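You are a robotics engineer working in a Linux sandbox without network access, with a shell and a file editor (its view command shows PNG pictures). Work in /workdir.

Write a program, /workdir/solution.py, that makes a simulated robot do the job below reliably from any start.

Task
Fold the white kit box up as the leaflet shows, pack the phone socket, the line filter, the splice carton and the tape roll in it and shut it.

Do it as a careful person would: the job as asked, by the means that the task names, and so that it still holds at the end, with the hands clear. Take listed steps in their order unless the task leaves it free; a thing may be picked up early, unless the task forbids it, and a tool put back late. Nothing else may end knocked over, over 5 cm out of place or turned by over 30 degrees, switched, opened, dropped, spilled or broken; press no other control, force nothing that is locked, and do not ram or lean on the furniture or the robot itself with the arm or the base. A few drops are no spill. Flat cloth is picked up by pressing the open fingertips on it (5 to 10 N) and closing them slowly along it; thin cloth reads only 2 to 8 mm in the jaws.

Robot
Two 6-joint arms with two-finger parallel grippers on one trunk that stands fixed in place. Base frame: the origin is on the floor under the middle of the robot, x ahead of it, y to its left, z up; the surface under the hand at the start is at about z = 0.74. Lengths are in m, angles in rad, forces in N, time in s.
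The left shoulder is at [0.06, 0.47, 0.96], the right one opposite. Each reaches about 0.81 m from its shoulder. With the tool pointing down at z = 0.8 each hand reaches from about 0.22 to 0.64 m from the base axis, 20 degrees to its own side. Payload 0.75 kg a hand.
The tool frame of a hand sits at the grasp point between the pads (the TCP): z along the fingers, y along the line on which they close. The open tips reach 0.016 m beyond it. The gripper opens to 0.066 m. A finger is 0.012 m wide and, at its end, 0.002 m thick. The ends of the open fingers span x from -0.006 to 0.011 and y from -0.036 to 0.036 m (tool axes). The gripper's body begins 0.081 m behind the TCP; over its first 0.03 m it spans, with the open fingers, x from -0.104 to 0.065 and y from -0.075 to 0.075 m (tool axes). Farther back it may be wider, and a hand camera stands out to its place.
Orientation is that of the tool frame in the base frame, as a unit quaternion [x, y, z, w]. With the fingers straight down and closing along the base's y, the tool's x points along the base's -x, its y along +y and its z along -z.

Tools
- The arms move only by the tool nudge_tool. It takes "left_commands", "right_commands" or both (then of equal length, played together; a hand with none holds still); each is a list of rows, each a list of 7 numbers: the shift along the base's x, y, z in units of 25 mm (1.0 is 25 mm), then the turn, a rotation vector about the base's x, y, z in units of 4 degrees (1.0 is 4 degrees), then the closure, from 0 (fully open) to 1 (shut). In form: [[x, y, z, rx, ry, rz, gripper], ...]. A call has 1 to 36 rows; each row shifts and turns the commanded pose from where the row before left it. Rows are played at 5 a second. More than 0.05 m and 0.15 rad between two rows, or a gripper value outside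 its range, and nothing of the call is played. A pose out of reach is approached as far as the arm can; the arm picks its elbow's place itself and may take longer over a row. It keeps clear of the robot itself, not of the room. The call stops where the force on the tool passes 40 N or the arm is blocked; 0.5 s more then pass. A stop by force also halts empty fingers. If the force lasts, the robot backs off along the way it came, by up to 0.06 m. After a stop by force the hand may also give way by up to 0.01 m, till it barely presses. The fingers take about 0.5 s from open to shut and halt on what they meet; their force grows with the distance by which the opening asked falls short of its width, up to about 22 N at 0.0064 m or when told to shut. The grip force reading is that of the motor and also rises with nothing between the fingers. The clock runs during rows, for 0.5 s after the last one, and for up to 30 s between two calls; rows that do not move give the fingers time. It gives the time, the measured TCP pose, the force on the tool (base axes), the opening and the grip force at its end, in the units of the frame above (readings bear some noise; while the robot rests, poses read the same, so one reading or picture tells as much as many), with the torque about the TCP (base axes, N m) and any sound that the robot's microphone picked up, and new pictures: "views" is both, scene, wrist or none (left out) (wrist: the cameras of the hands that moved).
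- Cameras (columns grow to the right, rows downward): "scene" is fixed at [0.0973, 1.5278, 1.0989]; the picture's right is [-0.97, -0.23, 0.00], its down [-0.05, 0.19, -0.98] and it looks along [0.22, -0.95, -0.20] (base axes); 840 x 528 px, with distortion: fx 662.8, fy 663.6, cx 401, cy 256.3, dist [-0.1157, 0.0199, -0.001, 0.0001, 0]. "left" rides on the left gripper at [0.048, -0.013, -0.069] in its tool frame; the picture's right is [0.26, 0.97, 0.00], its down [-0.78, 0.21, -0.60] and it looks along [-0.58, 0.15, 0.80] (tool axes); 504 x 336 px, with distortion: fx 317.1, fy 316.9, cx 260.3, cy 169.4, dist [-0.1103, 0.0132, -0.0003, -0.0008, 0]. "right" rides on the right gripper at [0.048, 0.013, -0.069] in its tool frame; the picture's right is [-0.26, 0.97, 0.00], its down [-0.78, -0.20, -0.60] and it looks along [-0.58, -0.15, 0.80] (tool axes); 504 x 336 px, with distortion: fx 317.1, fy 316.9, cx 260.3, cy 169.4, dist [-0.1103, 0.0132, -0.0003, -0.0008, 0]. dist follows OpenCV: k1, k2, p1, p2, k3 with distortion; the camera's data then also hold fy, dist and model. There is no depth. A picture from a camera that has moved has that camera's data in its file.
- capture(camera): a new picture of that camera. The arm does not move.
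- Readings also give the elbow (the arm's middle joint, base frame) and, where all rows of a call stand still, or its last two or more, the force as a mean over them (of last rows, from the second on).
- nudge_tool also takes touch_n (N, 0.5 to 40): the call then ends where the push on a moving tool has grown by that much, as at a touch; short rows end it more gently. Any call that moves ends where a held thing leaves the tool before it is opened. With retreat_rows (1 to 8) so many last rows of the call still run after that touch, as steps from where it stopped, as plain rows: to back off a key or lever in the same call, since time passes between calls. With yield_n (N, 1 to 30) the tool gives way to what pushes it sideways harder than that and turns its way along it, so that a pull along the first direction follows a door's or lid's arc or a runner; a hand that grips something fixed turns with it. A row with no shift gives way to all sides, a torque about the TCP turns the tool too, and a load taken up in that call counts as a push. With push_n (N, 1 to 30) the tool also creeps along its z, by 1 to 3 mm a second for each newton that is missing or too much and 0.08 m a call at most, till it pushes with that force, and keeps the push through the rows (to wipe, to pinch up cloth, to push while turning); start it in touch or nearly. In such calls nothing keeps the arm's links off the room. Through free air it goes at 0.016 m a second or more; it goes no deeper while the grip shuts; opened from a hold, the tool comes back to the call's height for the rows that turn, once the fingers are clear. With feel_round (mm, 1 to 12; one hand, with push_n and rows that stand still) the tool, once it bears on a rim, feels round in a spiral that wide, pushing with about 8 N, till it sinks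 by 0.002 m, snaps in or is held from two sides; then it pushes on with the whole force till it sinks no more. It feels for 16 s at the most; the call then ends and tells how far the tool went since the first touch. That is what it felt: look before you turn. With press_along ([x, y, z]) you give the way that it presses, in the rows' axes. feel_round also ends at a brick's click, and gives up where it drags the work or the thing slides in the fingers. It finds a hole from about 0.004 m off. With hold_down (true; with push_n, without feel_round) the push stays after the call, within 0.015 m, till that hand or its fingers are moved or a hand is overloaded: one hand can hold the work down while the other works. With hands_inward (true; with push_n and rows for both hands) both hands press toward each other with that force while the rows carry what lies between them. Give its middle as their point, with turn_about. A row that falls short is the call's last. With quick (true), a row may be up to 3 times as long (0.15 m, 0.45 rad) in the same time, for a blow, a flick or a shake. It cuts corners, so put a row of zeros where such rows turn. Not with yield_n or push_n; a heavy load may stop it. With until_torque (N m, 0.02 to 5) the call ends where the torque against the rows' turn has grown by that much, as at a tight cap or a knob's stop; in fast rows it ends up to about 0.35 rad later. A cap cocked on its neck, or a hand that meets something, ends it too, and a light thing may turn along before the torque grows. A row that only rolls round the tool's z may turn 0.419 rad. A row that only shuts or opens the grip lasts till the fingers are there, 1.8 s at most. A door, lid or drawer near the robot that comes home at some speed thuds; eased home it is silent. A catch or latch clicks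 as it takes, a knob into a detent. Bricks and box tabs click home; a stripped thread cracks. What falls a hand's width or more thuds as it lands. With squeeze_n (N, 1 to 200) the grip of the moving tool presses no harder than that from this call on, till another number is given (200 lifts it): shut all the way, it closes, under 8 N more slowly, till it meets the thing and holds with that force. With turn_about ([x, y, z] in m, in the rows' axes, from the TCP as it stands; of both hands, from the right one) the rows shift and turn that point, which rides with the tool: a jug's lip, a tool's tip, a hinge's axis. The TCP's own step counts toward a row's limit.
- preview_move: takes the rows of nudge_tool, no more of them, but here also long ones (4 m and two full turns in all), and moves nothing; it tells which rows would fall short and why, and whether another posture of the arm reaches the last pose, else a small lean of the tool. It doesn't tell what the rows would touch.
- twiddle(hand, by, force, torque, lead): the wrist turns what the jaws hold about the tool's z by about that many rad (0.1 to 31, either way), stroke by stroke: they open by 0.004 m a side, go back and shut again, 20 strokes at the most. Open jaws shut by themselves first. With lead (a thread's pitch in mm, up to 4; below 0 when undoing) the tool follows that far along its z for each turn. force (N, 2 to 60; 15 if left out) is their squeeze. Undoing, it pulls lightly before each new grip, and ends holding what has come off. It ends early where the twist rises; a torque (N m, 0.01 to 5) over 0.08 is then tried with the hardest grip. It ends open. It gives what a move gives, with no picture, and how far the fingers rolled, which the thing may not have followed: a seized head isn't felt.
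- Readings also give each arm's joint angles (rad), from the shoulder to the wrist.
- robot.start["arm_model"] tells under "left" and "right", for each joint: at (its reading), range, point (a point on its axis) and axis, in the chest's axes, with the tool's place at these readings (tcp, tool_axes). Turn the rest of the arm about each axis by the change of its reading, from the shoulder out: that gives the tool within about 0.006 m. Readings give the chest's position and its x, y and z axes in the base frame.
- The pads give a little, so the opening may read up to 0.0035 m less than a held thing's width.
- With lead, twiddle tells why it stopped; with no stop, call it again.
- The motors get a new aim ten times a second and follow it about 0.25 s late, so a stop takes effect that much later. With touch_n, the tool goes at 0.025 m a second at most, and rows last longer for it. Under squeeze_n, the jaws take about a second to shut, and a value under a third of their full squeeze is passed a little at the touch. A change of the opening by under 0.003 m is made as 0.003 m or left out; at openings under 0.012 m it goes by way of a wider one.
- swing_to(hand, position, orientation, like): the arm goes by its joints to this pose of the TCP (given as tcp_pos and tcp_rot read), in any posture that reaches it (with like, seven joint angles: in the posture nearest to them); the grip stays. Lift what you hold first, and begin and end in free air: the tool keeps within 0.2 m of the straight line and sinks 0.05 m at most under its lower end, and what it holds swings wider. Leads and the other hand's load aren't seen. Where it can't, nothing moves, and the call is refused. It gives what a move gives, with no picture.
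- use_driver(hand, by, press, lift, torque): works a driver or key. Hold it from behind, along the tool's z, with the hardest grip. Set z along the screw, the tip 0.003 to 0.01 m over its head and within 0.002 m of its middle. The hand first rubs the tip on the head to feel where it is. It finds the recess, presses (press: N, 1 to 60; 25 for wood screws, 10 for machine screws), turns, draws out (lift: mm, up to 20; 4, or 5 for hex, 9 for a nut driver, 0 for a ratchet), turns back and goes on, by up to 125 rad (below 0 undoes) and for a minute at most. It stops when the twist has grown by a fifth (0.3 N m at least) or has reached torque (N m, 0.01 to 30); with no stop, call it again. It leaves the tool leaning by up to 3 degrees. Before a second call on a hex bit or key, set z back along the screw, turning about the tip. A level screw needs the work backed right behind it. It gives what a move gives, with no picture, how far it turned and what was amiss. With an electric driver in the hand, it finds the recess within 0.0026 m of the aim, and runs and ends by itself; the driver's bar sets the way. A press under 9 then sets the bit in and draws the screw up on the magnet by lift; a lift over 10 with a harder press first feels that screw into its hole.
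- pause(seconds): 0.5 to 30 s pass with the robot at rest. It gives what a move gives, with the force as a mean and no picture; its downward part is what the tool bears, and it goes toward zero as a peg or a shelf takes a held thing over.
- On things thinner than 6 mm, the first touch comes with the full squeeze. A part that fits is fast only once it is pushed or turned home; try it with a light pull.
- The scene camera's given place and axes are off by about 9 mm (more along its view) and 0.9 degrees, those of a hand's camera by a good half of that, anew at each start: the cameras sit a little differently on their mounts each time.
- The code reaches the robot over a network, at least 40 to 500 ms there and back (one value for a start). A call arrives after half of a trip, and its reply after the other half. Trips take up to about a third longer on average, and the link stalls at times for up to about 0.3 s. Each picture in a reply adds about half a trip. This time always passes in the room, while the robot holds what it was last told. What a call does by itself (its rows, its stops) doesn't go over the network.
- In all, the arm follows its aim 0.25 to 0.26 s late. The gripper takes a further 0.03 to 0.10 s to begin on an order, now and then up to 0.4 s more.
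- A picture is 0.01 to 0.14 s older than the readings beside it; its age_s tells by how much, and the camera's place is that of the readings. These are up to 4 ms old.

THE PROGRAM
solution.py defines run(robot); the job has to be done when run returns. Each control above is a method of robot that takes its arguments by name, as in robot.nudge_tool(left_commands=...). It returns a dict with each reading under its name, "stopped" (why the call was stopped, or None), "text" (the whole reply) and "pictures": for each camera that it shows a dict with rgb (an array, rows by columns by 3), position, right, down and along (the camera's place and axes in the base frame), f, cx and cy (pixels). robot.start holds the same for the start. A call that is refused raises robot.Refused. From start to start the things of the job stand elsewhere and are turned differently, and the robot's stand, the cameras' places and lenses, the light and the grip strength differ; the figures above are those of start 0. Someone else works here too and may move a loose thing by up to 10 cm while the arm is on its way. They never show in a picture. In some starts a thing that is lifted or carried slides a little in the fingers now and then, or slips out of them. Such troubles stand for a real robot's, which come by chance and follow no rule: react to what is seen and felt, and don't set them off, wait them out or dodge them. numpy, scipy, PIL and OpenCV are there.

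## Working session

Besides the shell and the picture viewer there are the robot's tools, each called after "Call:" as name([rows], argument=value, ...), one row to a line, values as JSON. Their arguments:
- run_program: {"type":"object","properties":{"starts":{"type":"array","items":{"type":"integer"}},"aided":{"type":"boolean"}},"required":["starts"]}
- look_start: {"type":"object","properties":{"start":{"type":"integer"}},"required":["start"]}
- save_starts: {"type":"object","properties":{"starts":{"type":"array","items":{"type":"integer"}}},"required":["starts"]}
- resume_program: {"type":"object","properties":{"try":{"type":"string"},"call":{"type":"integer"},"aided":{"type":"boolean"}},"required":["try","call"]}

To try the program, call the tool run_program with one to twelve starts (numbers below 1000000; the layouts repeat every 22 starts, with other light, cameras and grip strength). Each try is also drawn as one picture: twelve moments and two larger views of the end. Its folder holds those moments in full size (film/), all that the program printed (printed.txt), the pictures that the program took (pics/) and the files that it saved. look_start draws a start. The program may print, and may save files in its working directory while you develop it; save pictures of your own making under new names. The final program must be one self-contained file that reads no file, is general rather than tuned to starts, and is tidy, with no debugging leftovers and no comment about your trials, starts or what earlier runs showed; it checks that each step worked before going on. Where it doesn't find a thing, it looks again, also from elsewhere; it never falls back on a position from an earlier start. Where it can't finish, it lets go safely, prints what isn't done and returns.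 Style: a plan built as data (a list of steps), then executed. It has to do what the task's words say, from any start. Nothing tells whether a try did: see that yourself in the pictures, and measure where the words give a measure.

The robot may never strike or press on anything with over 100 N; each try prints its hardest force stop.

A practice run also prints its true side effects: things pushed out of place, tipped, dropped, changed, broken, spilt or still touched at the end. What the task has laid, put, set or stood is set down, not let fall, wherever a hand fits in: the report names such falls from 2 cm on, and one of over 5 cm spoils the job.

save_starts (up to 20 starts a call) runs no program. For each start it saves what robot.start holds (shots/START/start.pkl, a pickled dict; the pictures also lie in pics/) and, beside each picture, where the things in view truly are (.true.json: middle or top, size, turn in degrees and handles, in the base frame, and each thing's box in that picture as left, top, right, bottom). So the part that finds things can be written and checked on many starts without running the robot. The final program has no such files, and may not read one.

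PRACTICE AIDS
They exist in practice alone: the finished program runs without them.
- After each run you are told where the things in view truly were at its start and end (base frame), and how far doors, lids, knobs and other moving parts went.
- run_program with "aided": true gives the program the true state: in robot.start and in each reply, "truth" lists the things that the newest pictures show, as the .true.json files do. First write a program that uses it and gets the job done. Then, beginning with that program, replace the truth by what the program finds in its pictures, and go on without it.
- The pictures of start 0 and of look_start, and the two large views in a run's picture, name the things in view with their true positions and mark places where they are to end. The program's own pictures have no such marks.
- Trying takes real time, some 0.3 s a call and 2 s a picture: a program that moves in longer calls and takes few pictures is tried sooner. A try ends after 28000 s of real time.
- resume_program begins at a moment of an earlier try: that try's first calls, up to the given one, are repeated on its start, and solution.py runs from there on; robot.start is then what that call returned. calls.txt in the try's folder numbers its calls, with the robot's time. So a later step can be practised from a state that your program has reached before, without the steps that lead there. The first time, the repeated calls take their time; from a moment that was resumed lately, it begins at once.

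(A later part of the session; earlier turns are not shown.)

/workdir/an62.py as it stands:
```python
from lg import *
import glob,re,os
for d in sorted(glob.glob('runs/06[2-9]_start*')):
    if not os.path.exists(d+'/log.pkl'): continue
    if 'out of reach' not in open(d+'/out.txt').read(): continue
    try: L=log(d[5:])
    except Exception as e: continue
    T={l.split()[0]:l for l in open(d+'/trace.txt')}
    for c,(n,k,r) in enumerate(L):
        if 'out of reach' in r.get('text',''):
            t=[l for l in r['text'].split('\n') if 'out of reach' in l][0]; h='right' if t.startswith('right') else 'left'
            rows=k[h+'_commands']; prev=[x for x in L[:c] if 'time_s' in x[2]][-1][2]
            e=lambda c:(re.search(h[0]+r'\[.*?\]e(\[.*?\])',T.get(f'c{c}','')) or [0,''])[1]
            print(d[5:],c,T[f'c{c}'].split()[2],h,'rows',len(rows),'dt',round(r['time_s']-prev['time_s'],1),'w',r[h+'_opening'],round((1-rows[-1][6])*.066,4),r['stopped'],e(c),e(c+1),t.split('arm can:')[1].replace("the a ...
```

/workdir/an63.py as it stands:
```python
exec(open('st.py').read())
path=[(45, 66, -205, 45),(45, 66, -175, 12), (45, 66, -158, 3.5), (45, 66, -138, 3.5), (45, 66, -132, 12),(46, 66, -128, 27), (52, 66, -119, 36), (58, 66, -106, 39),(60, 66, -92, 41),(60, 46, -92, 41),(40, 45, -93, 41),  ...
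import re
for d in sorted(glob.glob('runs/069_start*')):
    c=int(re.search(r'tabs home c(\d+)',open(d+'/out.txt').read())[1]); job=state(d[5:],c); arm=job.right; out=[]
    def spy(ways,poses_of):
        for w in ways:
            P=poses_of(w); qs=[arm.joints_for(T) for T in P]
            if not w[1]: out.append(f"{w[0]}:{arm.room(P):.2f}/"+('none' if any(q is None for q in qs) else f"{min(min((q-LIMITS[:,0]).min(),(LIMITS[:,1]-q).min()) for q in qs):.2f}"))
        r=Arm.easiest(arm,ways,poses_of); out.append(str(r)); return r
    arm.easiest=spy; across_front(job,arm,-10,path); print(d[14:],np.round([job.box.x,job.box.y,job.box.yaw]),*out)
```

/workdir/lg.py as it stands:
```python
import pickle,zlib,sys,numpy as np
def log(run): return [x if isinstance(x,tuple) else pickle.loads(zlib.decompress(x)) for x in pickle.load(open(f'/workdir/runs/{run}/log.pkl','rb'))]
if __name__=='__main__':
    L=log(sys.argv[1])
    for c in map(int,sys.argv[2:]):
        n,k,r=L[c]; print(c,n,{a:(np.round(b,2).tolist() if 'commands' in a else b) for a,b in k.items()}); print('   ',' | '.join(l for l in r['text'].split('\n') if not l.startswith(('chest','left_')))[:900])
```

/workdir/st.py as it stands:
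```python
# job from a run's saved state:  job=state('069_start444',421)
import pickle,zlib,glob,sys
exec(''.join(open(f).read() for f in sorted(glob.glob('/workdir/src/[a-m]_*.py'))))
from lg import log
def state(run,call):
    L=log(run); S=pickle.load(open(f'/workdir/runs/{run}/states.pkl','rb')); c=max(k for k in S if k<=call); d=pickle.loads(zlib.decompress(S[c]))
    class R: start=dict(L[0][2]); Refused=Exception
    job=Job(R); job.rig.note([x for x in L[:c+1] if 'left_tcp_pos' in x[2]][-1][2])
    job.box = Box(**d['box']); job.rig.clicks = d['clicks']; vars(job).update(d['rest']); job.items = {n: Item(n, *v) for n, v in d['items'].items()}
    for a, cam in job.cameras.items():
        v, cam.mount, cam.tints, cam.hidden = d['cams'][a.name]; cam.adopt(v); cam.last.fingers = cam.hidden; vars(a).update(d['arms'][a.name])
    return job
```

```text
truly, at the start (base frame, m): white kit box middle [0.419, 0.179, 0.741], turned 7.0 degrees; phone socket middle [0.296, -0.093, 0.752], turned -42.0 degrees; white kit box inside top [0.419, 0.18, 0.742], turned 7.0 degrees; line filter middle [0.4, -0.159, 0.751], turned -90.0 degrees; splice carton middle [0.619, -0.147, 0.752], turned -51.0 degrees; tape roll middle [0.528, -0.165, 0.749], turned 165.0 degrees; white kit box left side middle [0.303, 0.165, 0.741], turned to -0.0 degrees (shut 90.0, open 0.0); white kit box left front ear middle [0.318, 0.044, 0.741], turned to 0.0 degrees (shut 90.0, open 0.0); white kit box front wall middle [0.434, 0.059, 0.741], turned to 0.0 degrees (shut 90.0, open 0.0); white kit box wall top middle [0.437, 0.031, 0.741], turned to -0.0 degrees (shut 90.0, open 0.0); white kit box inner wall middle [0.441, 0.003, 0.741], turned to -0.0 degrees (shut 90.0, open 0.0); white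 kit box left back ear middle [0.289, 0.284, 0.741], turned to -0.0 degrees (shut 90.0, open 0.0); white kit box back wall middle [0.405, 0.298, 0.741], turned to -0.1 degrees (shut 90.0, open 0.0); white kit box right side middle [0.536, 0.193, 0.741], turned to -0.0 degrees (shut 90.0, open 0.0); white kit box right front ear middle [0.55, 0.072, 0.741], turned to 0.0 degrees (shut 90.0, open 0.0); white kit box right back ear middle [0.521, 0.312, 0.741], turned to -0.0 degrees (shut 90.0, open 0.0)
truly, at the end (base frame, m): white kit box middle [0.387, 0.131, 0.741], turned 0.0 degrees; white kit box left back ear middle [0.323, 0.223, 0.767], turned to 89.6 degrees (shut 90.0, open 0.0); white kit box back wall middle [0.387, 0.226, 0.767], turned to 89.1 degrees (shut 90.0, open 0.0); white kit box lid middle [0.387, 0.135, 0.79], turned to 92.8 degrees (shut 90.0, open 0.0); white kit box left lid wing middle [0.299, 0.132, 0.769], turned to 89.6 degrees (shut 90.0, open 0.0); white kit box left side middle [0.296, 0.131, 0.767], turned to 89.7 degrees (shut 90.0, open 0.0); white kit box right lid wing middle [0.472, 0.132, 0.769], turned to 97.1 degrees (shut 90.0, open 0.0); white kit box right side middle [0.478, 0.131, 0.767], turned to 89.7 degrees (shut 90.0, open 0.0); white kit box wall top middle [0.387, 0.038, 0.793], turned to 95.5 degrees (shut 90.0, open 0.0); kit box leaflet middle [0.693, 0.274, 0.873], turned -93.0 degrees; white kit box lid flap middle [0.387, 0.044, 0.765], turned to 87.3 degrees (shut 90.0, open 0.0); white kit box inner wall middle [0.387, 0.041, 0.767], turned to 83.7 degrees (shut 90.0, open 0.0); white kit box front wall middle [0.387, 0.036, 0.767], turned to 89.5 degrees (shut 90.0, open 0.0)
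truly, parts that move: white kit box left side turns from 90 (shut) to 0 (open) degrees: -0 at the start, -0 to 145.6 on the way, 89.7 at the end; white kit box left front ear turns from 90 (shut) to 0 (open) degrees: 0 at the start, -19.3 to 136 on the way, 89.6 at the end; white kit box front wall turns from 90 (shut) to 0 (open) degrees: 0 at the start, -0.1 to 93.5 on the way, 89.5 at the end; white kit box wall top turns from 90 (shut) to 0 (open) degrees: -0 at the start, -0.1 to 100.9 on the way, 95.5 at the end; white kit box inner wall turns from 90 (shut) to 0 (open) degrees: -0 at the start, -0.1 to 106.3 on the way, 83.7 at the end; white kit box left back ear turns from 90 (shut) to 0 (open) degrees: -0 at the start, -19.3 to 137.3 on the way, 89.6 at the end; white kit box back wall turns from 90 (shut) to 0 (open) degrees: -0.1 at the start, -2.3 to 90.5 on the way, 89.1 at the end; white kit box right side turns from 90 (shut) to 0 (open) degrees: -0 at the start, -0 to 143.2 on the way, 89.7 at the end
way clear for the blank: the phone socket is no longer under the hand
The box is folded, packed and shut.

start 562: the program ran to its end; ended at 1892 s after 593 calls; force stops 0; side effects: none; picture: runs/070_start562/film.png
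truly, at the start (base frame, m): white kit box middle [0.486, 0.17, 0.741], turned 23.0 degrees; phone socket middle [0.322, -0.118, 0.752], turned -173.0 degrees; white kit box inside top [0.485, 0.171, 0.742], turned 23.0 degrees; line filter middle [0.399, -0.183, 0.751], turned 178.0 degrees; splice carton middle [0.417, -0.117, 0.752], turned 1.0 degrees; tape roll middle [0.598, -0.177, 0.749], turned -122.0 degrees; white kit box left side middle [0.377, 0.125, 0.741], turned to 0.0 degrees (shut 90.0, open 0.0); white kit box left back ear middle [0.332, 0.236, 0.741], turned to 0.0 degrees (shut 90.0, open 0.0); white kit box left front ear middle [0.424, 0.013, 0.741], turned to -0.0 degrees (shut 90.0, open 0.0); white kit box back wall middle [0.439, 0.281, 0.741], turned to -0.0 degrees (shut 90.0, open 0.0); white kit box front wall middle [0.532, 0.059, 0.741], turned to -0.0 degrees (shut 90.0, open 0.0); white kit box left lid wing middle [0.293, 0.351, 0.741], turned to 0.0 degrees (shut 90.0, open 0.0); white kit box wall top middle [0.543, 0.032, 0.741], turned to -0.0 degrees (shut 90.0, open 0.0); white kit box inner wall middle [0.554, 0.007, 0.741], turned to -0.0 degrees (shut 90.0, open 0.0); white kit box lid middle [0.394, 0.39, 0.741], turned to 0.0 degrees (shut 90.0, open 0.0); white kit box right side middle [0.594, 0.215, 0.741], turned to 0.0 degrees (shut 90.0, open 0.0)
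truly, at the end (base frame, m): white kit box back wall middle [0.384, 0.212, 0.767], turned to 87.8 degrees (shut 90.0, open 0.0); white kit box lid middle [0.383, 0.122, 0.79], turned to 94.1 degrees (shut 90.0, open 0.0); white kit box left lid wing middle [0.295, 0.119, 0.769], turned to 89.0 degrees (shut 90.0, open 0.0); white kit box left side middle [0.292, 0.117, 0.767], turned to 90.8 degrees (shut 90.0, open 0.0); white kit box right lid wing middle [0.47, 0.117, 0.769], turned to 92.4 degrees (shut 90.0, open 0.0); white kit box right side middle [0.473, 0.115, 0.767], turned to 91.3 degrees (shut 90.0, open 0.0); white kit box wall top middle [0.382, 0.023, 0.793], turned to 95.7 degrees (shut 90.0, open 0.0)
truly, parts that move: white kit box left side turns from 90 (shut) to 0 (open) degrees: 0 at the start, 0 to 147.7 on the way, 90.8 at the end; white kit box left back ear turns from 90 (shut) to 0 (open) degrees: 0 at the start, -20.8 to 135.8 on the way, 89.5 at the end; white kit box left front ear turns from 90 (shut) to 0 (open) degrees: -0 at the start, -20.8 to 135.2 on the way, 89.6 at the end; white kit box back wall turns from 90 (shut) to 0 (open) degrees: -0 at the start, -2.1 to 90.5 on the way, 87.8 at the end; white kit box front wall turns from 90 (shut) to 0 (open) degrees: -0 at the start, -0.1 to 93 on the way, 89.5 at the end; white kit box left lid wing turns from 90 (shut) to 0 (open) degrees: 0 at the start, 0 to 172 on the way, 89 at the end; white kit box wall top turns from 90 (shut) to 0 (open) degrees: -0 at the start, -0.1 to 101.6 on the way, 95.7 at the end; white kit box inner wall turns from 90 (shut) to 0 (open) degrees: -0 at the start, -0 to 105.6 on the way, 83.5 at the end
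The box is folded, packed and shut.

start 565: the program ran to its end; ended at 1741 s after 601 calls; force stops 0; side effects: none; picture: runs/070_start565/film.png
truly, at the start (base frame, m): white kit box middle [0.464, 0.047, 0.741], turned -17.0 degrees; phone socket middle [0.365, -0.187, 0.752], turned -84.0 degrees; white kit box inside top [0.465, 0.048, 0.742], turned -17.0 degrees; line filter middle [0.441, -0.154, 0.753], turned -117.0 degrees; splice carton middle [0.525, -0.158, 0.754], turned 58.0 degrees; tape roll middle [0.68, -0.132, 0.749], turned 25.0 degrees; white kit box left side middle [0.352, 0.082, 0.741], turned to -0.0 degrees (shut 90.0, open 0.0); white kit box inner wall middle [0.412, -0.122, 0.741], turned to 0.0 degrees (shut 90.0, open 0.0); white kit box left back ear middle [0.388, 0.196, 0.741], turned to 0.0 degrees (shut 90.0, open 0.0); white kit box left front ear middle [0.317, -0.035, 0.741], turned to -0.0 degrees (shut 90.0, open 0.0); white kit box wall top middle [0.421, -0.095, 0.741], turned to -0.0 degrees (shut 90.0, open 0.0); white kit box back wall middle [0.5, 0.163, 0.741], turned to -0.0 degrees (shut 90.0, open 0.0); white kit box front wall middle [0.429, -0.068, 0.741], turned to -0.0 degrees (shut 90.0, open 0.0); white kit box right front ear middle [0.54, -0.103, 0.741], turned to -0.0 degrees (shut 90.0, open 0.0); white kit box left lid wing middle [0.432, 0.31, 0.741], turned to 0.0 degrees (shut 90.0, open 0.0); white kit box right side middle [0.576, 0.013, 0.741], turned to 0.0 degrees (shut 90.0, open 0.0)
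truly, at the end (base frame, m): white kit box inside top [0.386, 0.134, 0.742], turned -1.0 degrees; white kit box back wall middle [0.387, 0.228, 0.767], turned to 89.2 degrees (shut 90.0, open 0.0); white kit box lid middle [0.386, 0.137, 0.79], turned to 92.7 degrees (shut 90.0, open 0.0); white kit box left lid wing middle [0.298, 0.135, 0.769], turned to 90.3 degrees (shut 90.0, open 0.0); white kit box left side middle [0.295, 0.134, 0.767], turned to 89.4 degrees (shut 90.0, open 0.0); white kit box right lid wing middle [0.473, 0.133, 0.769], turned to 92.1 degrees (shut 90.0, open 0.0); white kit box right side middle [0.476, 0.132, 0.767], turned to 91.3 degrees (shut 90.0, open 0.0); white kit box wall top middle [0.385, 0.04, 0.793], turned to 91.5 degrees (shut 90.0, open 0.0); white kit box lid flap middle [0.385, 0.046, 0.765], turned to 87.4 degrees (shut 90.0, open 0.0); white kit box inner wall middle [0.385, 0.043, 0.767], turned to 87.7 degrees (shut 90.0, open 0.0); white kit box front wall middle [0.385, 0.038, 0.767], turned to 89.5 degrees (shut 90.0, open 0.0)
truly, parts that move: white kit box left side turns from 90 (shut) to 0 (open) degrees: -0 at the start, -0 to 147.2 on the way, 89.4 at the end; white kit box inner wall turns from 90 (shut) to 0 (open) degrees: 0 at the start, 0 to 106.3 on the way, 87.7 at the end; white kit box left back ear turns from 90 (shut) to 0 (open) degrees: 0 at the start, -21.8 to 144.5 on the way, 89.6 at the end; white kit box left front ear turns from 90 (shut) to 0 (open) degrees: -0 at the start, -21.4 to 136.8 on the way, 89.6 at the end; white kit box wall top turns from 90 (shut) to 0 (open) degrees: -0 at the start, -0.1 to 101.9 on the way, 91.5 at the end; white kit box back wall turns from 90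 (shut) to 0 (open) degrees: -0 at the start, -0.7 to 90.5 on the way, 89.2 at the end; white kit box front wall turns from 90 (shut) to 0 (open) degrees: -0 at the start, -0.4 to 93.4 on the way, 89.5 at the end; white kit box right front ear turns from 90 (shut) to 0 (open) degrees: -0 at the start, -16.7 to 137.3 on the way, 89.6 at the end
The box is folded, packed and shut.

start 566: the program ran to its end; ended at 1835 s after 592 calls; force stops 0; side effects: none; picture: runs/070_start566/film.png
truly, at the start (base frame, m): white kit box middle [0.352, 0.08, 0.741], turned 5.0 degrees; phone socket middle [0.306, -0.151, 0.753], turned 6.0 degrees; white kit box inside top [0.352, 0.081, 0.742], turned 5.0 degrees; line filter middle [0.616, 0.094, 0.751], turned -132.0 degrees; splice carton middle [0.478, -0.124, 0.754], turned 129.0 degrees; tape roll middle [0.663, -0.128, 0.749], turned 175.0 degrees; white kit box back wall middle [0.341, 0.2, 0.741], turned to 0.0 degrees (shut 90.0, open 0.0); white kit box inner wall middle [0.368, -0.096, 0.741], turned to -0.0 degrees (shut 90.0, open 0.0); white kit box left back ear middle [0.225, 0.189, 0.741], turned to 0.0 degrees (shut 90.0, open 0.0); white kit box left side middle [0.236, 0.07, 0.741], turned to -0.0 degrees (shut 90.0, open 0.0); white kit box wall top middle [0.366, -0.068, 0.741], turned to -0.0 degrees (shut 90.0, open 0.0); white kit box front wall middle [0.363, -0.04, 0.741], turned to 0.0 degrees (shut 90.0, open 0.0); white kit box left front ear middle [0.247, -0.051, 0.741], turned to -0.0 degrees (shut 90.0, open 0.0); white kit box right back ear middle [0.458, 0.21, 0.741], turned to 0.0 degrees (shut 90.0, open 0.0); white kit box right side middle [0.469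, 0.091, 0.741], turned to 0.0 degrees (shut 90.0, open 0.0); white kit box lid middle [0.331, 0.317, 0.741], turned to 0.0 degrees (shut 90.0, open 0.0)
truly, at the end (base frame, m): white kit box inside top [0.387, 0.129, 0.742], turned 0.0 degrees; white kit box back wall middle [0.386, 0.223, 0.767], turned to 87.8 degrees (shut 90.0, open 0.0); white kit box lid middle [0.387, 0.133, 0.79], turned to 94.1 degrees (shut 90.0, open 0.0); white kit box left lid wing middle [0.299, 0.13, 0.769], turned to 89.6 degrees (shut 90.0, open 0.0); white kit box left side middle [0.296, 0.127, 0.767], turned to 90.7 degrees (shut 90.0, open 0.0); white kit box right lid wing middle [0.473, 0.131, 0.769], turned to 92.4 degrees (shut 90.0, open 0.0); white kit box right side middle [0.478, 0.128, 0.767], turned to 90.1 degrees (shut 90.0, open 0.0); white kit box wall top middle [0.387, 0.035, 0.793], turned to 95.9 degrees (shut 90.0, open 0.0); white kit box lid flap middle [0.387, 0.042, 0.765], turned to 85.8 degrees (shut 90.0, open 0.0)
truly, parts that move: white kit box back wall turns from 90 (shut) to 0 (open) degrees: 0 at the start, -3 to 90.5 on the way, 87.8 at the end; white kit box inner wall turns from 90 (shut) to 0 (open) degrees: -0 at the start, -0.2 to 106.7 on the way, 83.3 at the end; white kit box left back ear turns from 90 (shut) to 0 (open) degrees: 0 at the start, -6.7 to 141.7 on the way, 89.5 at the end; white kit box left side turns from 90 (shut) to 0 (open) degrees: -0 at the start, -0 to 141.1 on the way, 90.7 at the end; white kit box wall top turns from 90 (shut) to 0 (open) degrees: -0 at the start, -0.1 to 101.8 on the way, 95.9 at the end; white kit box front wall turns from 90 (shut) to 0 (open) degrees: 0 at the start, -0.1 to 94.7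 on the way, 89.5 at the end; white kit box left front ear turns from 90 (shut) to 0 (open) degrees: -0 at the start, -6.7 to 136 on the way, 89.6 at the end; white kit box right back ear turns from 90 (shut) to 0 (open) degrees: 0 at the start, -16.6 to 140.4 on the way, 89.5 at the end
inner wall rolled and its tabs home: a move was stopped: out of reach
The box is folded, packed and shut.

start 568: the program ran to its end; ended at 1925 s after 592 calls; force stops 0; side effects: none; picture: runs/070_start568/film.png
truly, at the start (base frame, m): white kit box middle [0.473, 0.211, 0.741], turned 17.0 degrees; phone socket middle [0.353, -0.1, 0.752], turned -70.0 degrees; white kit box inside top [0.473, 0.212, 0.742], turned 17.0 degrees; line filter middle [0.438, -0.088, 0.751], turned -114.0 degrees; splice carton middle [0.629, -0.182, 0.752], turned 64.0 degrees; tape roll middle [0.538, -0.061, 0.749], turned 113.0 degrees; white kit box left side middle [0.361, 0.177, 0.741], turned to -0.0 degrees (shut 90.0, open 0.0); white kit box left front ear middle [0.397, 0.061, 0.741], turned to 0.0 degrees (shut 90.0, open 0.0); white kit box front wall middle [0.508, 0.096, 0.741], turned to 0.0 degrees (shut 90.0, open 0.0); white kit box left back ear middle [0.326, 0.292, 0.741], turned to -0.0 degrees (shut 90.0, open 0.0); white kit box wall top middle [0.516, 0.069, 0.741], turned to -0.0 degrees (shut 90.0, open 0.0); white kit box back wall middle [0.438, 0.327, 0.741], turned to -0.1 degrees (shut 90.0, open 0.0); white kit box inner wall middle [0.525, 0.042, 0.741], turned to -0.0 degrees (shut 90.0, open 0.0); white kit box right side middle [0.585, 0.245, 0.741], turned to -0.0 degrees (shut 90.0, open 0.0); white kit box right front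 ear middle [0.62, 0.129, 0.741], turned to 0.0 degrees (shut 90.0, open 0.0); white kit box right back ear middle [0.55, 0.36, 0.741], turned to -0.0 degrees (shut 90.0, open 0.0)
truly, at the end (base frame, m): white kit box inside top [0.381, 0.13, 0.742], turned -3.0 degrees; white kit box back wall middle [0.386, 0.224, 0.767], turned to 88.3 degrees (shut 90.0, open 0.0); white kit box lid middle [0.381, 0.134, 0.79], turned to 93.6 degrees (shut 90.0, open 0.0); white kit box left lid wing middle [0.294, 0.135, 0.769], turned to 89.7 degrees (shut 90.0, open 0.0); white kit box left side middle [0.291, 0.133, 0.767], turned to 91.3 degrees (shut 90.0, open 0.0); white kit box right lid wing middle [0.468, 0.127, 0.769], turned to 93.1 degrees (shut 90.0, open 0.0); white kit box right side middle [0.472, 0.125, 0.767], turned to 90.5 degrees (shut 90.0, open 0.0); white kit box wall top middle [0.377, 0.037, 0.793], turned to 87.8 degrees (shut 90.0, open 0.0); white kit box lid flap middle [0.377, 0.043, 0.765], turned to 86.4 degrees (shut 90.0, open 0.0); white kit box inner wall middle [0.377, 0.039, 0.768], turned to 91.4 degrees (shut 90.0, open 0.0); white kit box front wall middle [0.377, 0.034, 0.767], turned to 89.5 degrees (shut 90.0, open 0.0)
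truly, parts that move: white kit box left side turns from 90 (shut) to 0 (open) degrees: -0 at the start, -0 to 148 on the way, 91.3 at the end; white kit box left front ear turns from 90 (shut) to 0 (open) degrees: 0 at the start, -22.3 to 134.5 on the way, 89.6 at the end; white kit box front wall turns from 90 (shut) to 0 (open) degrees: 0 at the start, -0.1 to 92.9 on the way, 89.5 at the end; white kit box left back ear turns from 90 (shut) to 0 (open) degrees: -0 at the start, -22.3 to 143.4 on the way, 89.6 at the end; white kit box wall top turns from 90 (shut) to 0 (open) degrees: -0 at the start, -0.1 to 101.1 on the way, 87.8 at the end; white kit box back wall turns from 90 (shut) to 0 (open) degrees: -0.1 at the start, -0.8 to 90.5 on the way, 88.3 at the end; white kit box inner wall turns from 90 (shut) to 0 (open) degrees: -0 at the start, -0.1 to 105.6 on the way, 91.4 at the end; white kit box right side turns from 90 (shut) to 0 (open) degrees: -0 at the start, -0 to 143.6 on the way, 90.5 at the end
way clear for the blank: the line filter is not where it was
way clear for the blank: the line filter is not where it was
The box is folded, packed and shut.

start 570: the program ran to its end; ended at 1607 s after 602 calls; force stops 0; side effects: none; picture: runs/070_start570/film.png
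truly, at the start (base frame, m): white kit box middle [0.377, 0.114, 0.741], turned 20.0 degrees; phone socket middle [0.329, -0.223, 0.752], turned 110.0 degrees; white kit box inside top [0.377, 0.115, 0.742], turned 20.0 degrees; line filter middle [0.623, -0.272, 0.751], turned 91.0 degrees; splice carton middle [0.491, -0.256, 0.752], turned 21.0 degrees; tape roll middle [0.578, -0.12, 0.749], turned 158.0 degrees; white kit box left side middle [0.267, 0.074, 0.741], turned to -0.0 degrees (shut 90.0, open 0.0); white kit box back wall middle [0.336, 0.227, 0.741], turned to -0.1 degrees (shut 90.0, open 0.0); white kit box left back ear middle [0.227, 0.187, 0.741], turned to -0.0 degrees (shut 90.0, open 0.0); white kit box front wall middle [0.418, 0.0, 0.741], turned to 0.0 degrees (shut 90.0, open 0.0); white kit box inner wall middle [0.437, -0.053, 0.741], turned to -0.0 degrees (shut 90.0, open 0.0); white kit box left front ear middle [0.308, -0.04, 0.741], turned to 0.0 degrees (shut 90.0, open 0.0); white kit box right side middle [0.487, 0.153, 0.741], turned to -0.0 degrees (shut 90.0, open 0.0); white kit box wall top middle [0.427, -0.027, 0.741], turned to -0.0 degrees (shut 90.0, open 0.0); white kit box right back ear middle [0.446, 0.266, 0.741], turned to -0.0 degrees (shut 90.0, open 0.0); white kit box right front ear middle [0.528, 0.039, 0.741], turned to 0.0 degrees (shut 90.0, open 0.0)
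truly, at the end (base frame, m): white kit box back wall middle [0.383, 0.221, 0.767], turned to 87.8 degrees (shut 90.0, open 0.0); white kit box lid middle [0.385, 0.131, 0.79], turned to 94.1 degrees (shut 90.0, open 0.0); white kit box left lid wing middle [0.298, 0.126, 0.769], turned to 89.7 degrees (shut 90.0, open 0.0); white kit box left side middle [0.294, 0.123, 0.767], turned to 89.9 degrees (shut 90.0, open 0.0); white kit box right side middle [0.476, 0.128, 0.767], turned to 90.7 degrees (shut 90.0, open 0.0); white kit box wall top middle [0.388, 0.033, 0.793], turned to 95.9 degrees (shut 90.0, open 0.0); white kit box left front ear middle [0.326, 0.032, 0.767], turned to 89.6 degrees (shut 90.0, open 0.0)
truly, parts that move: white kit box left side turns from 90 (shut) to 0 (open) degrees: -0 at the start, -0 to 149.8 on the way, 89.9 at the end; white kit box back wall turns from 90 (shut) to 0 (open) degrees: -0.1 at the start, -1.6 to 90.5 on the way, 87.8 at the end; white kit box left back ear turns from 90 (shut) to 0 (open) degrees: -0 at the start, -26.8 to 133.9 on the way, 89.5 at the end; white kit box front wall turns from 90 (shut) to 0 (open) degrees: 0 at the start, -0.1 to 92.1 on the way, 89.5 at the end; white kit box inner wall turns from 90 (shut) to 0 (open) degrees: -0 at the start, -0.1 to 107.3 on the way, 83.3 at the end; white kit box left front ear turns from 90 (shut) to 0 (open) degrees: 0 at the start, -26.8 to 136 on the way, 89.6 at the end; white kit box right side turns from 90 (shut) to 0 (open) degrees: -0 at the start, -0 to 143.7 on the way, 90.7 at the end; white kit box wall top turns from 90 (shut) to 0 (open) degrees: -0 at the start, -0.1 to 101.5 on the way, 95.9 at the end
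The box is folded, packed and shut.
```

```bash
cd /workdir; grep -H "CLING\|TROUBLE\|MISS\|FORCED\|out of reach" runs/070_*/out.txt | sed 's/runs.070_start//; s/.out.txt//' | cut -c1-90; grep -h hover runs/070_*/out.txt | awk '{n=$3; s=$(NF-2); d=substr($(NF-1),2)+0; if (d>=0 && d<6) {a[n]=a[n]" "s} else print} END {for (k in a) print k, a[k]}' | cut -c1-220; sed -i 's/069_start\*/070_start*/' an63.py; python3 an63.py | cut -c1-140; sed -i "s/06\[2-9\]_start/070_start/" an62.py; python3 an62.py
```

```text
550:  MISS c135 line f 385,658
550:  TROUBLE c231 a move was stopped: stopped in row 2 (left hand): 
551:  TROUBLE c28 a finger has landed on the phone socket
551:  TROUBLE c460 the right hand does not reach [377.  53. 764.]
551:  TROUBLE c485 the right hand does not reach [377.  53. 764.]
551:  TROUBLE c511 the right hand does not reach [377.  55. 764.]
552:  MISS c23 tape r 552,-97
552:  TROUBLE c25 the line filter is no longer under the hand
552:  MISS c32 tape r 552,-97
552:  CLING c67 True [0.408, 0.172, 0.803]
554:   ! 490 right hand out of reach, approached as far as the arm can: row 1 (row 1: the 
555:  FORCED 35 40
560:  TROUBLE c26 the phone socket is no longer under the hand
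560:  CLING c144 True [0.397, 0.168, 0.79]
560:  CLING c162 True [0.392, 0.171, 0.791]
561:  TROUBLE c26 the phone socket is no longer under the hand
561:  FORCED 0 40
562:  MISS c509 line f 399,-182
565:  MISS c87 line f 434,-34
565:  MISS c87 tape r 684,-124
565:  FORCED -22 0
566:  MISS c119 phone  301,-151
566:   ! 438 right hand out of reach, approached as far as the arm can: row 1 (row 1: the 
566:  TROUBLE c438 a move was stopped: out of reach
566:   ! 472 right hand out of reach, approached as far as the arm can: row 1 (row 1: the 
568:  MISS c38 line f 443,-82
568:  TROUBLE c38 the line filter is not where it was
568:  MISS c45 line f 443,-82
568:  TROUBLE c45 the line filter is not where it was
  hover c38 line f 0.43 d7 True
  hover c26 phone  0.06 d83 False
  hover c26 phone  0.01 d77 False
tape  0.72 0.85 0.64 0.74 0.69 0.73 0.56 0.84 0.72 0.75 0.63 0.70 0.70 0.70 0.55 0.70 0.60 0.75 0.67 0.72 0.85 0.73
line  0.38 0.89 0.37 0.47 0.71 0.77 0.70 0.66 0.73 0.72 0.72 0.69 0.74 0.64 0.67 0.67 0.65 0.62 0.62 0.72 0.67 0.69
phone  0.97 0.94 0.87 0.88 0.94 0.88 0.86 0.75 0.86 0.83 0.88 0.94 0.76 0.94 0.66 0.83 0.89 0.82 0.91 0.78
splice  0.80 0.82 0.65 0.67 0.72 0.75 0.73 0.80 0.71 0.68 0.71 0.71 0.73 0.69 0.69 0.79 0.69 0.54 0.69 0.69 0.70 0.71 0.69
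550 [384. 134.   1.] 0:-9.00/none -12:0.08/0.08 -16:0.12/0.12 -20:0.15/0.15 -28:-1.50/0.18 (-20, False)
551 [384. 139.   0.] 0:0.01/0.01 -12:-1.31/0.14 -16:-1.39/0.17 -20:-1.48/0.19 -28:-1.69/0.21 (0, False)
552 [385. 133.   1.] 0:-9.00/none -12:0.07/0.07 -16:0.11/0.11 -20:0.14/0.14 -28:-1.52/0.18 (-20, False)
554 [383. 139.   0.] 0:-9.00/none -12:0.02/0.02 -16:0.07/0.07 -20:-1.37/0.10 -28:-1.56/0.14 (-16, False)
555 [386. 136.  -1.] 0:-9.00/none -12:-0.01/-0.01 -16:0.05/0.05 -20:-1.35/0.08 -28:-1.54/0.13 (-16, False)
560 [383. 136.  -0.] 0:-9.00/none -12:0.03/0.03 -16:0.08/0.08 -20:0.11/0.11 -28:-1.57/0.15 (-20, False)
561 [383. 136.   0.] 0:-0.02/-0.02 -12:0.14/0.14 -16:-1.38/0.17 -20:-1.47/0.19 -28:-1.68/0.21 (-12, False)
562 [386. 135.   0.] 0:-9.00/none -12:0.10/0.10 -16:0.14/0.14 -20:-1.38/0.16 -28:-1.58/0.19 (-16, False)
565 [382. 135.  -0.] 0:-9.00/none -12:0.10/0.10 -16:0.14/0.14 -20:-1.34/0.16 -28:-1.54/0.19 (-16, False)
566 [383. 139.  -0.] 0:-9.00/none -12:0.07/0.07 -16:0.11/0.11 -20:-1.38/0.13 -28:-1.57/0.17 (-16, False)
568 [384. 135.  -1.] 0:-0.07/-0.07 -12:0.12/0.12 -16:-1.28/0.15 -20:-1.37/0.17 -28:-1.57/0.19 (-12, False)
570 [386. 137.   1.] 0:-9.00/none -12:0.06/0.06 -16:0.10/0.10 -20:0.14/0.14 -28:-1.45/0.18 (-20, False)
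070_start554 490 click_tabs:1668 right rows 5 dt 1.3 w 0.0058 0.012 None [-2,0,-6] [-2,0,-6]  row 1 (row 1: the arm is stretched; short by 0.0 m and 0.052 rad) [1.12, 1.12, 0.0, 0.73, -0.28, 1.17, 1.22]
070_start566 438 click_tabs:1668 right rows 5 dt 1.3 w 0.0058 0.012 None [-3,1,-5] [0,0,0]  row 1 (row 1: posture; short by 0.0 m and 0.07 rad) [1.13, 1.08, 0.0, 0.81, -0.29, 1.09, 1.23]
070_start566 472 click_tabs:1668 right rows 5 dt 1.3 w 0.006 0.012 None [-2,0,-4] [-2,0,-4]  row 1 (row 1: posture; short by 0.0 m and 0.052 rad) [1.19, 1.01, 0.0, 1.0, -0.55, 0.95, 1.46]
```

```bash
cd /workdir; ls; wc -l src/*; cat m.sh; cat an63.py; cat st.py
```

```text
__pycache__
an1.py
an10.py
an11.py
an12.py
an13.py
an14.py
an15.py
an16.py
an2.py
an20.py
an21.py
an22.py
an23.py
an24.py
an25.py
an26.py
an27.py
an28.py
an29.py
an3.py
an30.py
an31.py
an32.py
an33.py
an4.py
an40.py
an41.py
an42.py
an43.py
an44.py
an45.py
an46.py
an47.py
an48.py
an49.py
an5.py
an50.py
an51.py
an52.py
an53.py
an54.py
an6.py
an60.py
an61.py
an62.py
an63.py
an64.py
an7.py
an8.py
an9.py
b.sh
cal.py
dev
ds.py
e1.py
e2.py
fake.py
fall.sh
fit1.pkl
fit_005_start14.pkl
fit_005_start20.pkl
fo.sh
geo.py
last.sh
last2.sh
lay.py
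ld.py
lg.py
lk.py
m.sh
mont.py
o.sh
old
pics
replay.py
rl.sh
rp.py
runs
shots
solution.py
src
st.py
start0
sub.py
t1.py
t2.py
t20.py
t21.py
t22.py
t3.py
tr.py
tricks.txt
tt.sh
v
vis0.py
vis1.py
   385 src/a_motion.py
   651 src/b_vision.py
   246 src/c_setup.py
   227 src/d_strokes.py
   288 src/e_fold.py
   273 src/f_pack.py
    57 src/g_plan.py
     3 src/x1.py
     6 src/x10.py
    23 src/x11.py
    33 src/x12.py
    25 src/x13.py
     6 src/x14.py
    11 src/x2.py
    17 src/x3.py
    48 src/x4.py
    62 src/x5.py
    12 src/x6.py
    81 src/x7.py
    77 src/x8.py
    11 src/x9.py
   146 src/z_dev.py
  2688 total
cd /workdir; cat src/[a-m]_*.py src/z_dev.py "$@" > solution.py; python3 -m py_compile solution.py
exec(open('st.py').read())
path=[(45, 66, -205, 45),(45, 66, -175, 12), (45, 66, -158, 3.5), (45, 66, -138, 3.5), (45, 66, -132, 12),(46, 66, -128, 27), (52, 66, -119, 36), (58, 66, -106, 39),(60, 66, -92, 41),(60, 46, -92, 41),(40, 45, -93, 41), (26, 41, -94, 40), (12, 35, -95.5, 40),(58, 30, -94, 41), (54, 19, -95, 40), (48, 17, -95, 39), (30, 24, -95.5, 39), (12, 35, -95.5, 40),(30, 42, -96, 40), (58, 48, -96, 40), (58, 66, -97, 40), (58, 66, -105, 39),(10, 33, -96, 33), (8, 26, -96, 24), (4, 23, -96, 13), (0, 22, -97, 7)]
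import re
for d in sorted(glob.glob('runs/070_start*')):
    c=int(re.search(r'tabs home c(\d+)',open(d+'/out.txt').read())[1]); job=state(d[5:],c); arm=job.right; out=[]
    def spy(ways,poses_of):
        for w in ways:
            P=poses_of(w); qs=[arm.joints_for(T) for T in P]
            if not w[1]: out.append(f"{w[0]}:{arm.room(P):.2f}/"+('none' if any(q is None for q in qs) else f"{min(min((q-LIMITS[:,0]).min(),(LIMITS[:,1]-q).min()) for q in qs):.2f}"))
        r=Arm.easiest(arm,ways,poses_of); out.append(str(r)); return r
    arm.easiest=spy; across_front(job,arm,-10,path); print(d[14:],np.round([job.box.x,job.box.y,job.box.yaw]),*out)
# job from a run's saved state:  job=state('069_start444',421)
import pickle,zlib,glob,sys
exec(''.join(open(f).read() for f in sorted(glob.glob('/workdir/src/[a-m]_*.py'))))
from lg import log
def state(run,call):
    L=log(run); S=pickle.load(open(f'/workdir/runs/{run}/states.pkl','rb')); c=max(k for k in S if k<=call); d=pickle.loads(zlib.decompress(S[c]))
    class R: start=dict(L[0][2]); Refused=Exception
    job=Job(R); job.rig.note([x for x in L[:c+1] if 'left_tcp_pos' in x[2]][-1][2])
    job.box = Box(**d['box']); job.rig.clicks = d['clicks']; vars(job).update(d['rest']); job.items = {n: Item(n, *v) for n, v in d['items'].items()}
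    for a, cam in job.cameras.items():
        v, cam.mount, cam.tints, cam.hidden = d['cams'][a.name]; cam.adopt(v); cam.last.fingers = cam.hidden; vars(a).update(d['arms'][a.name])
    return job
```

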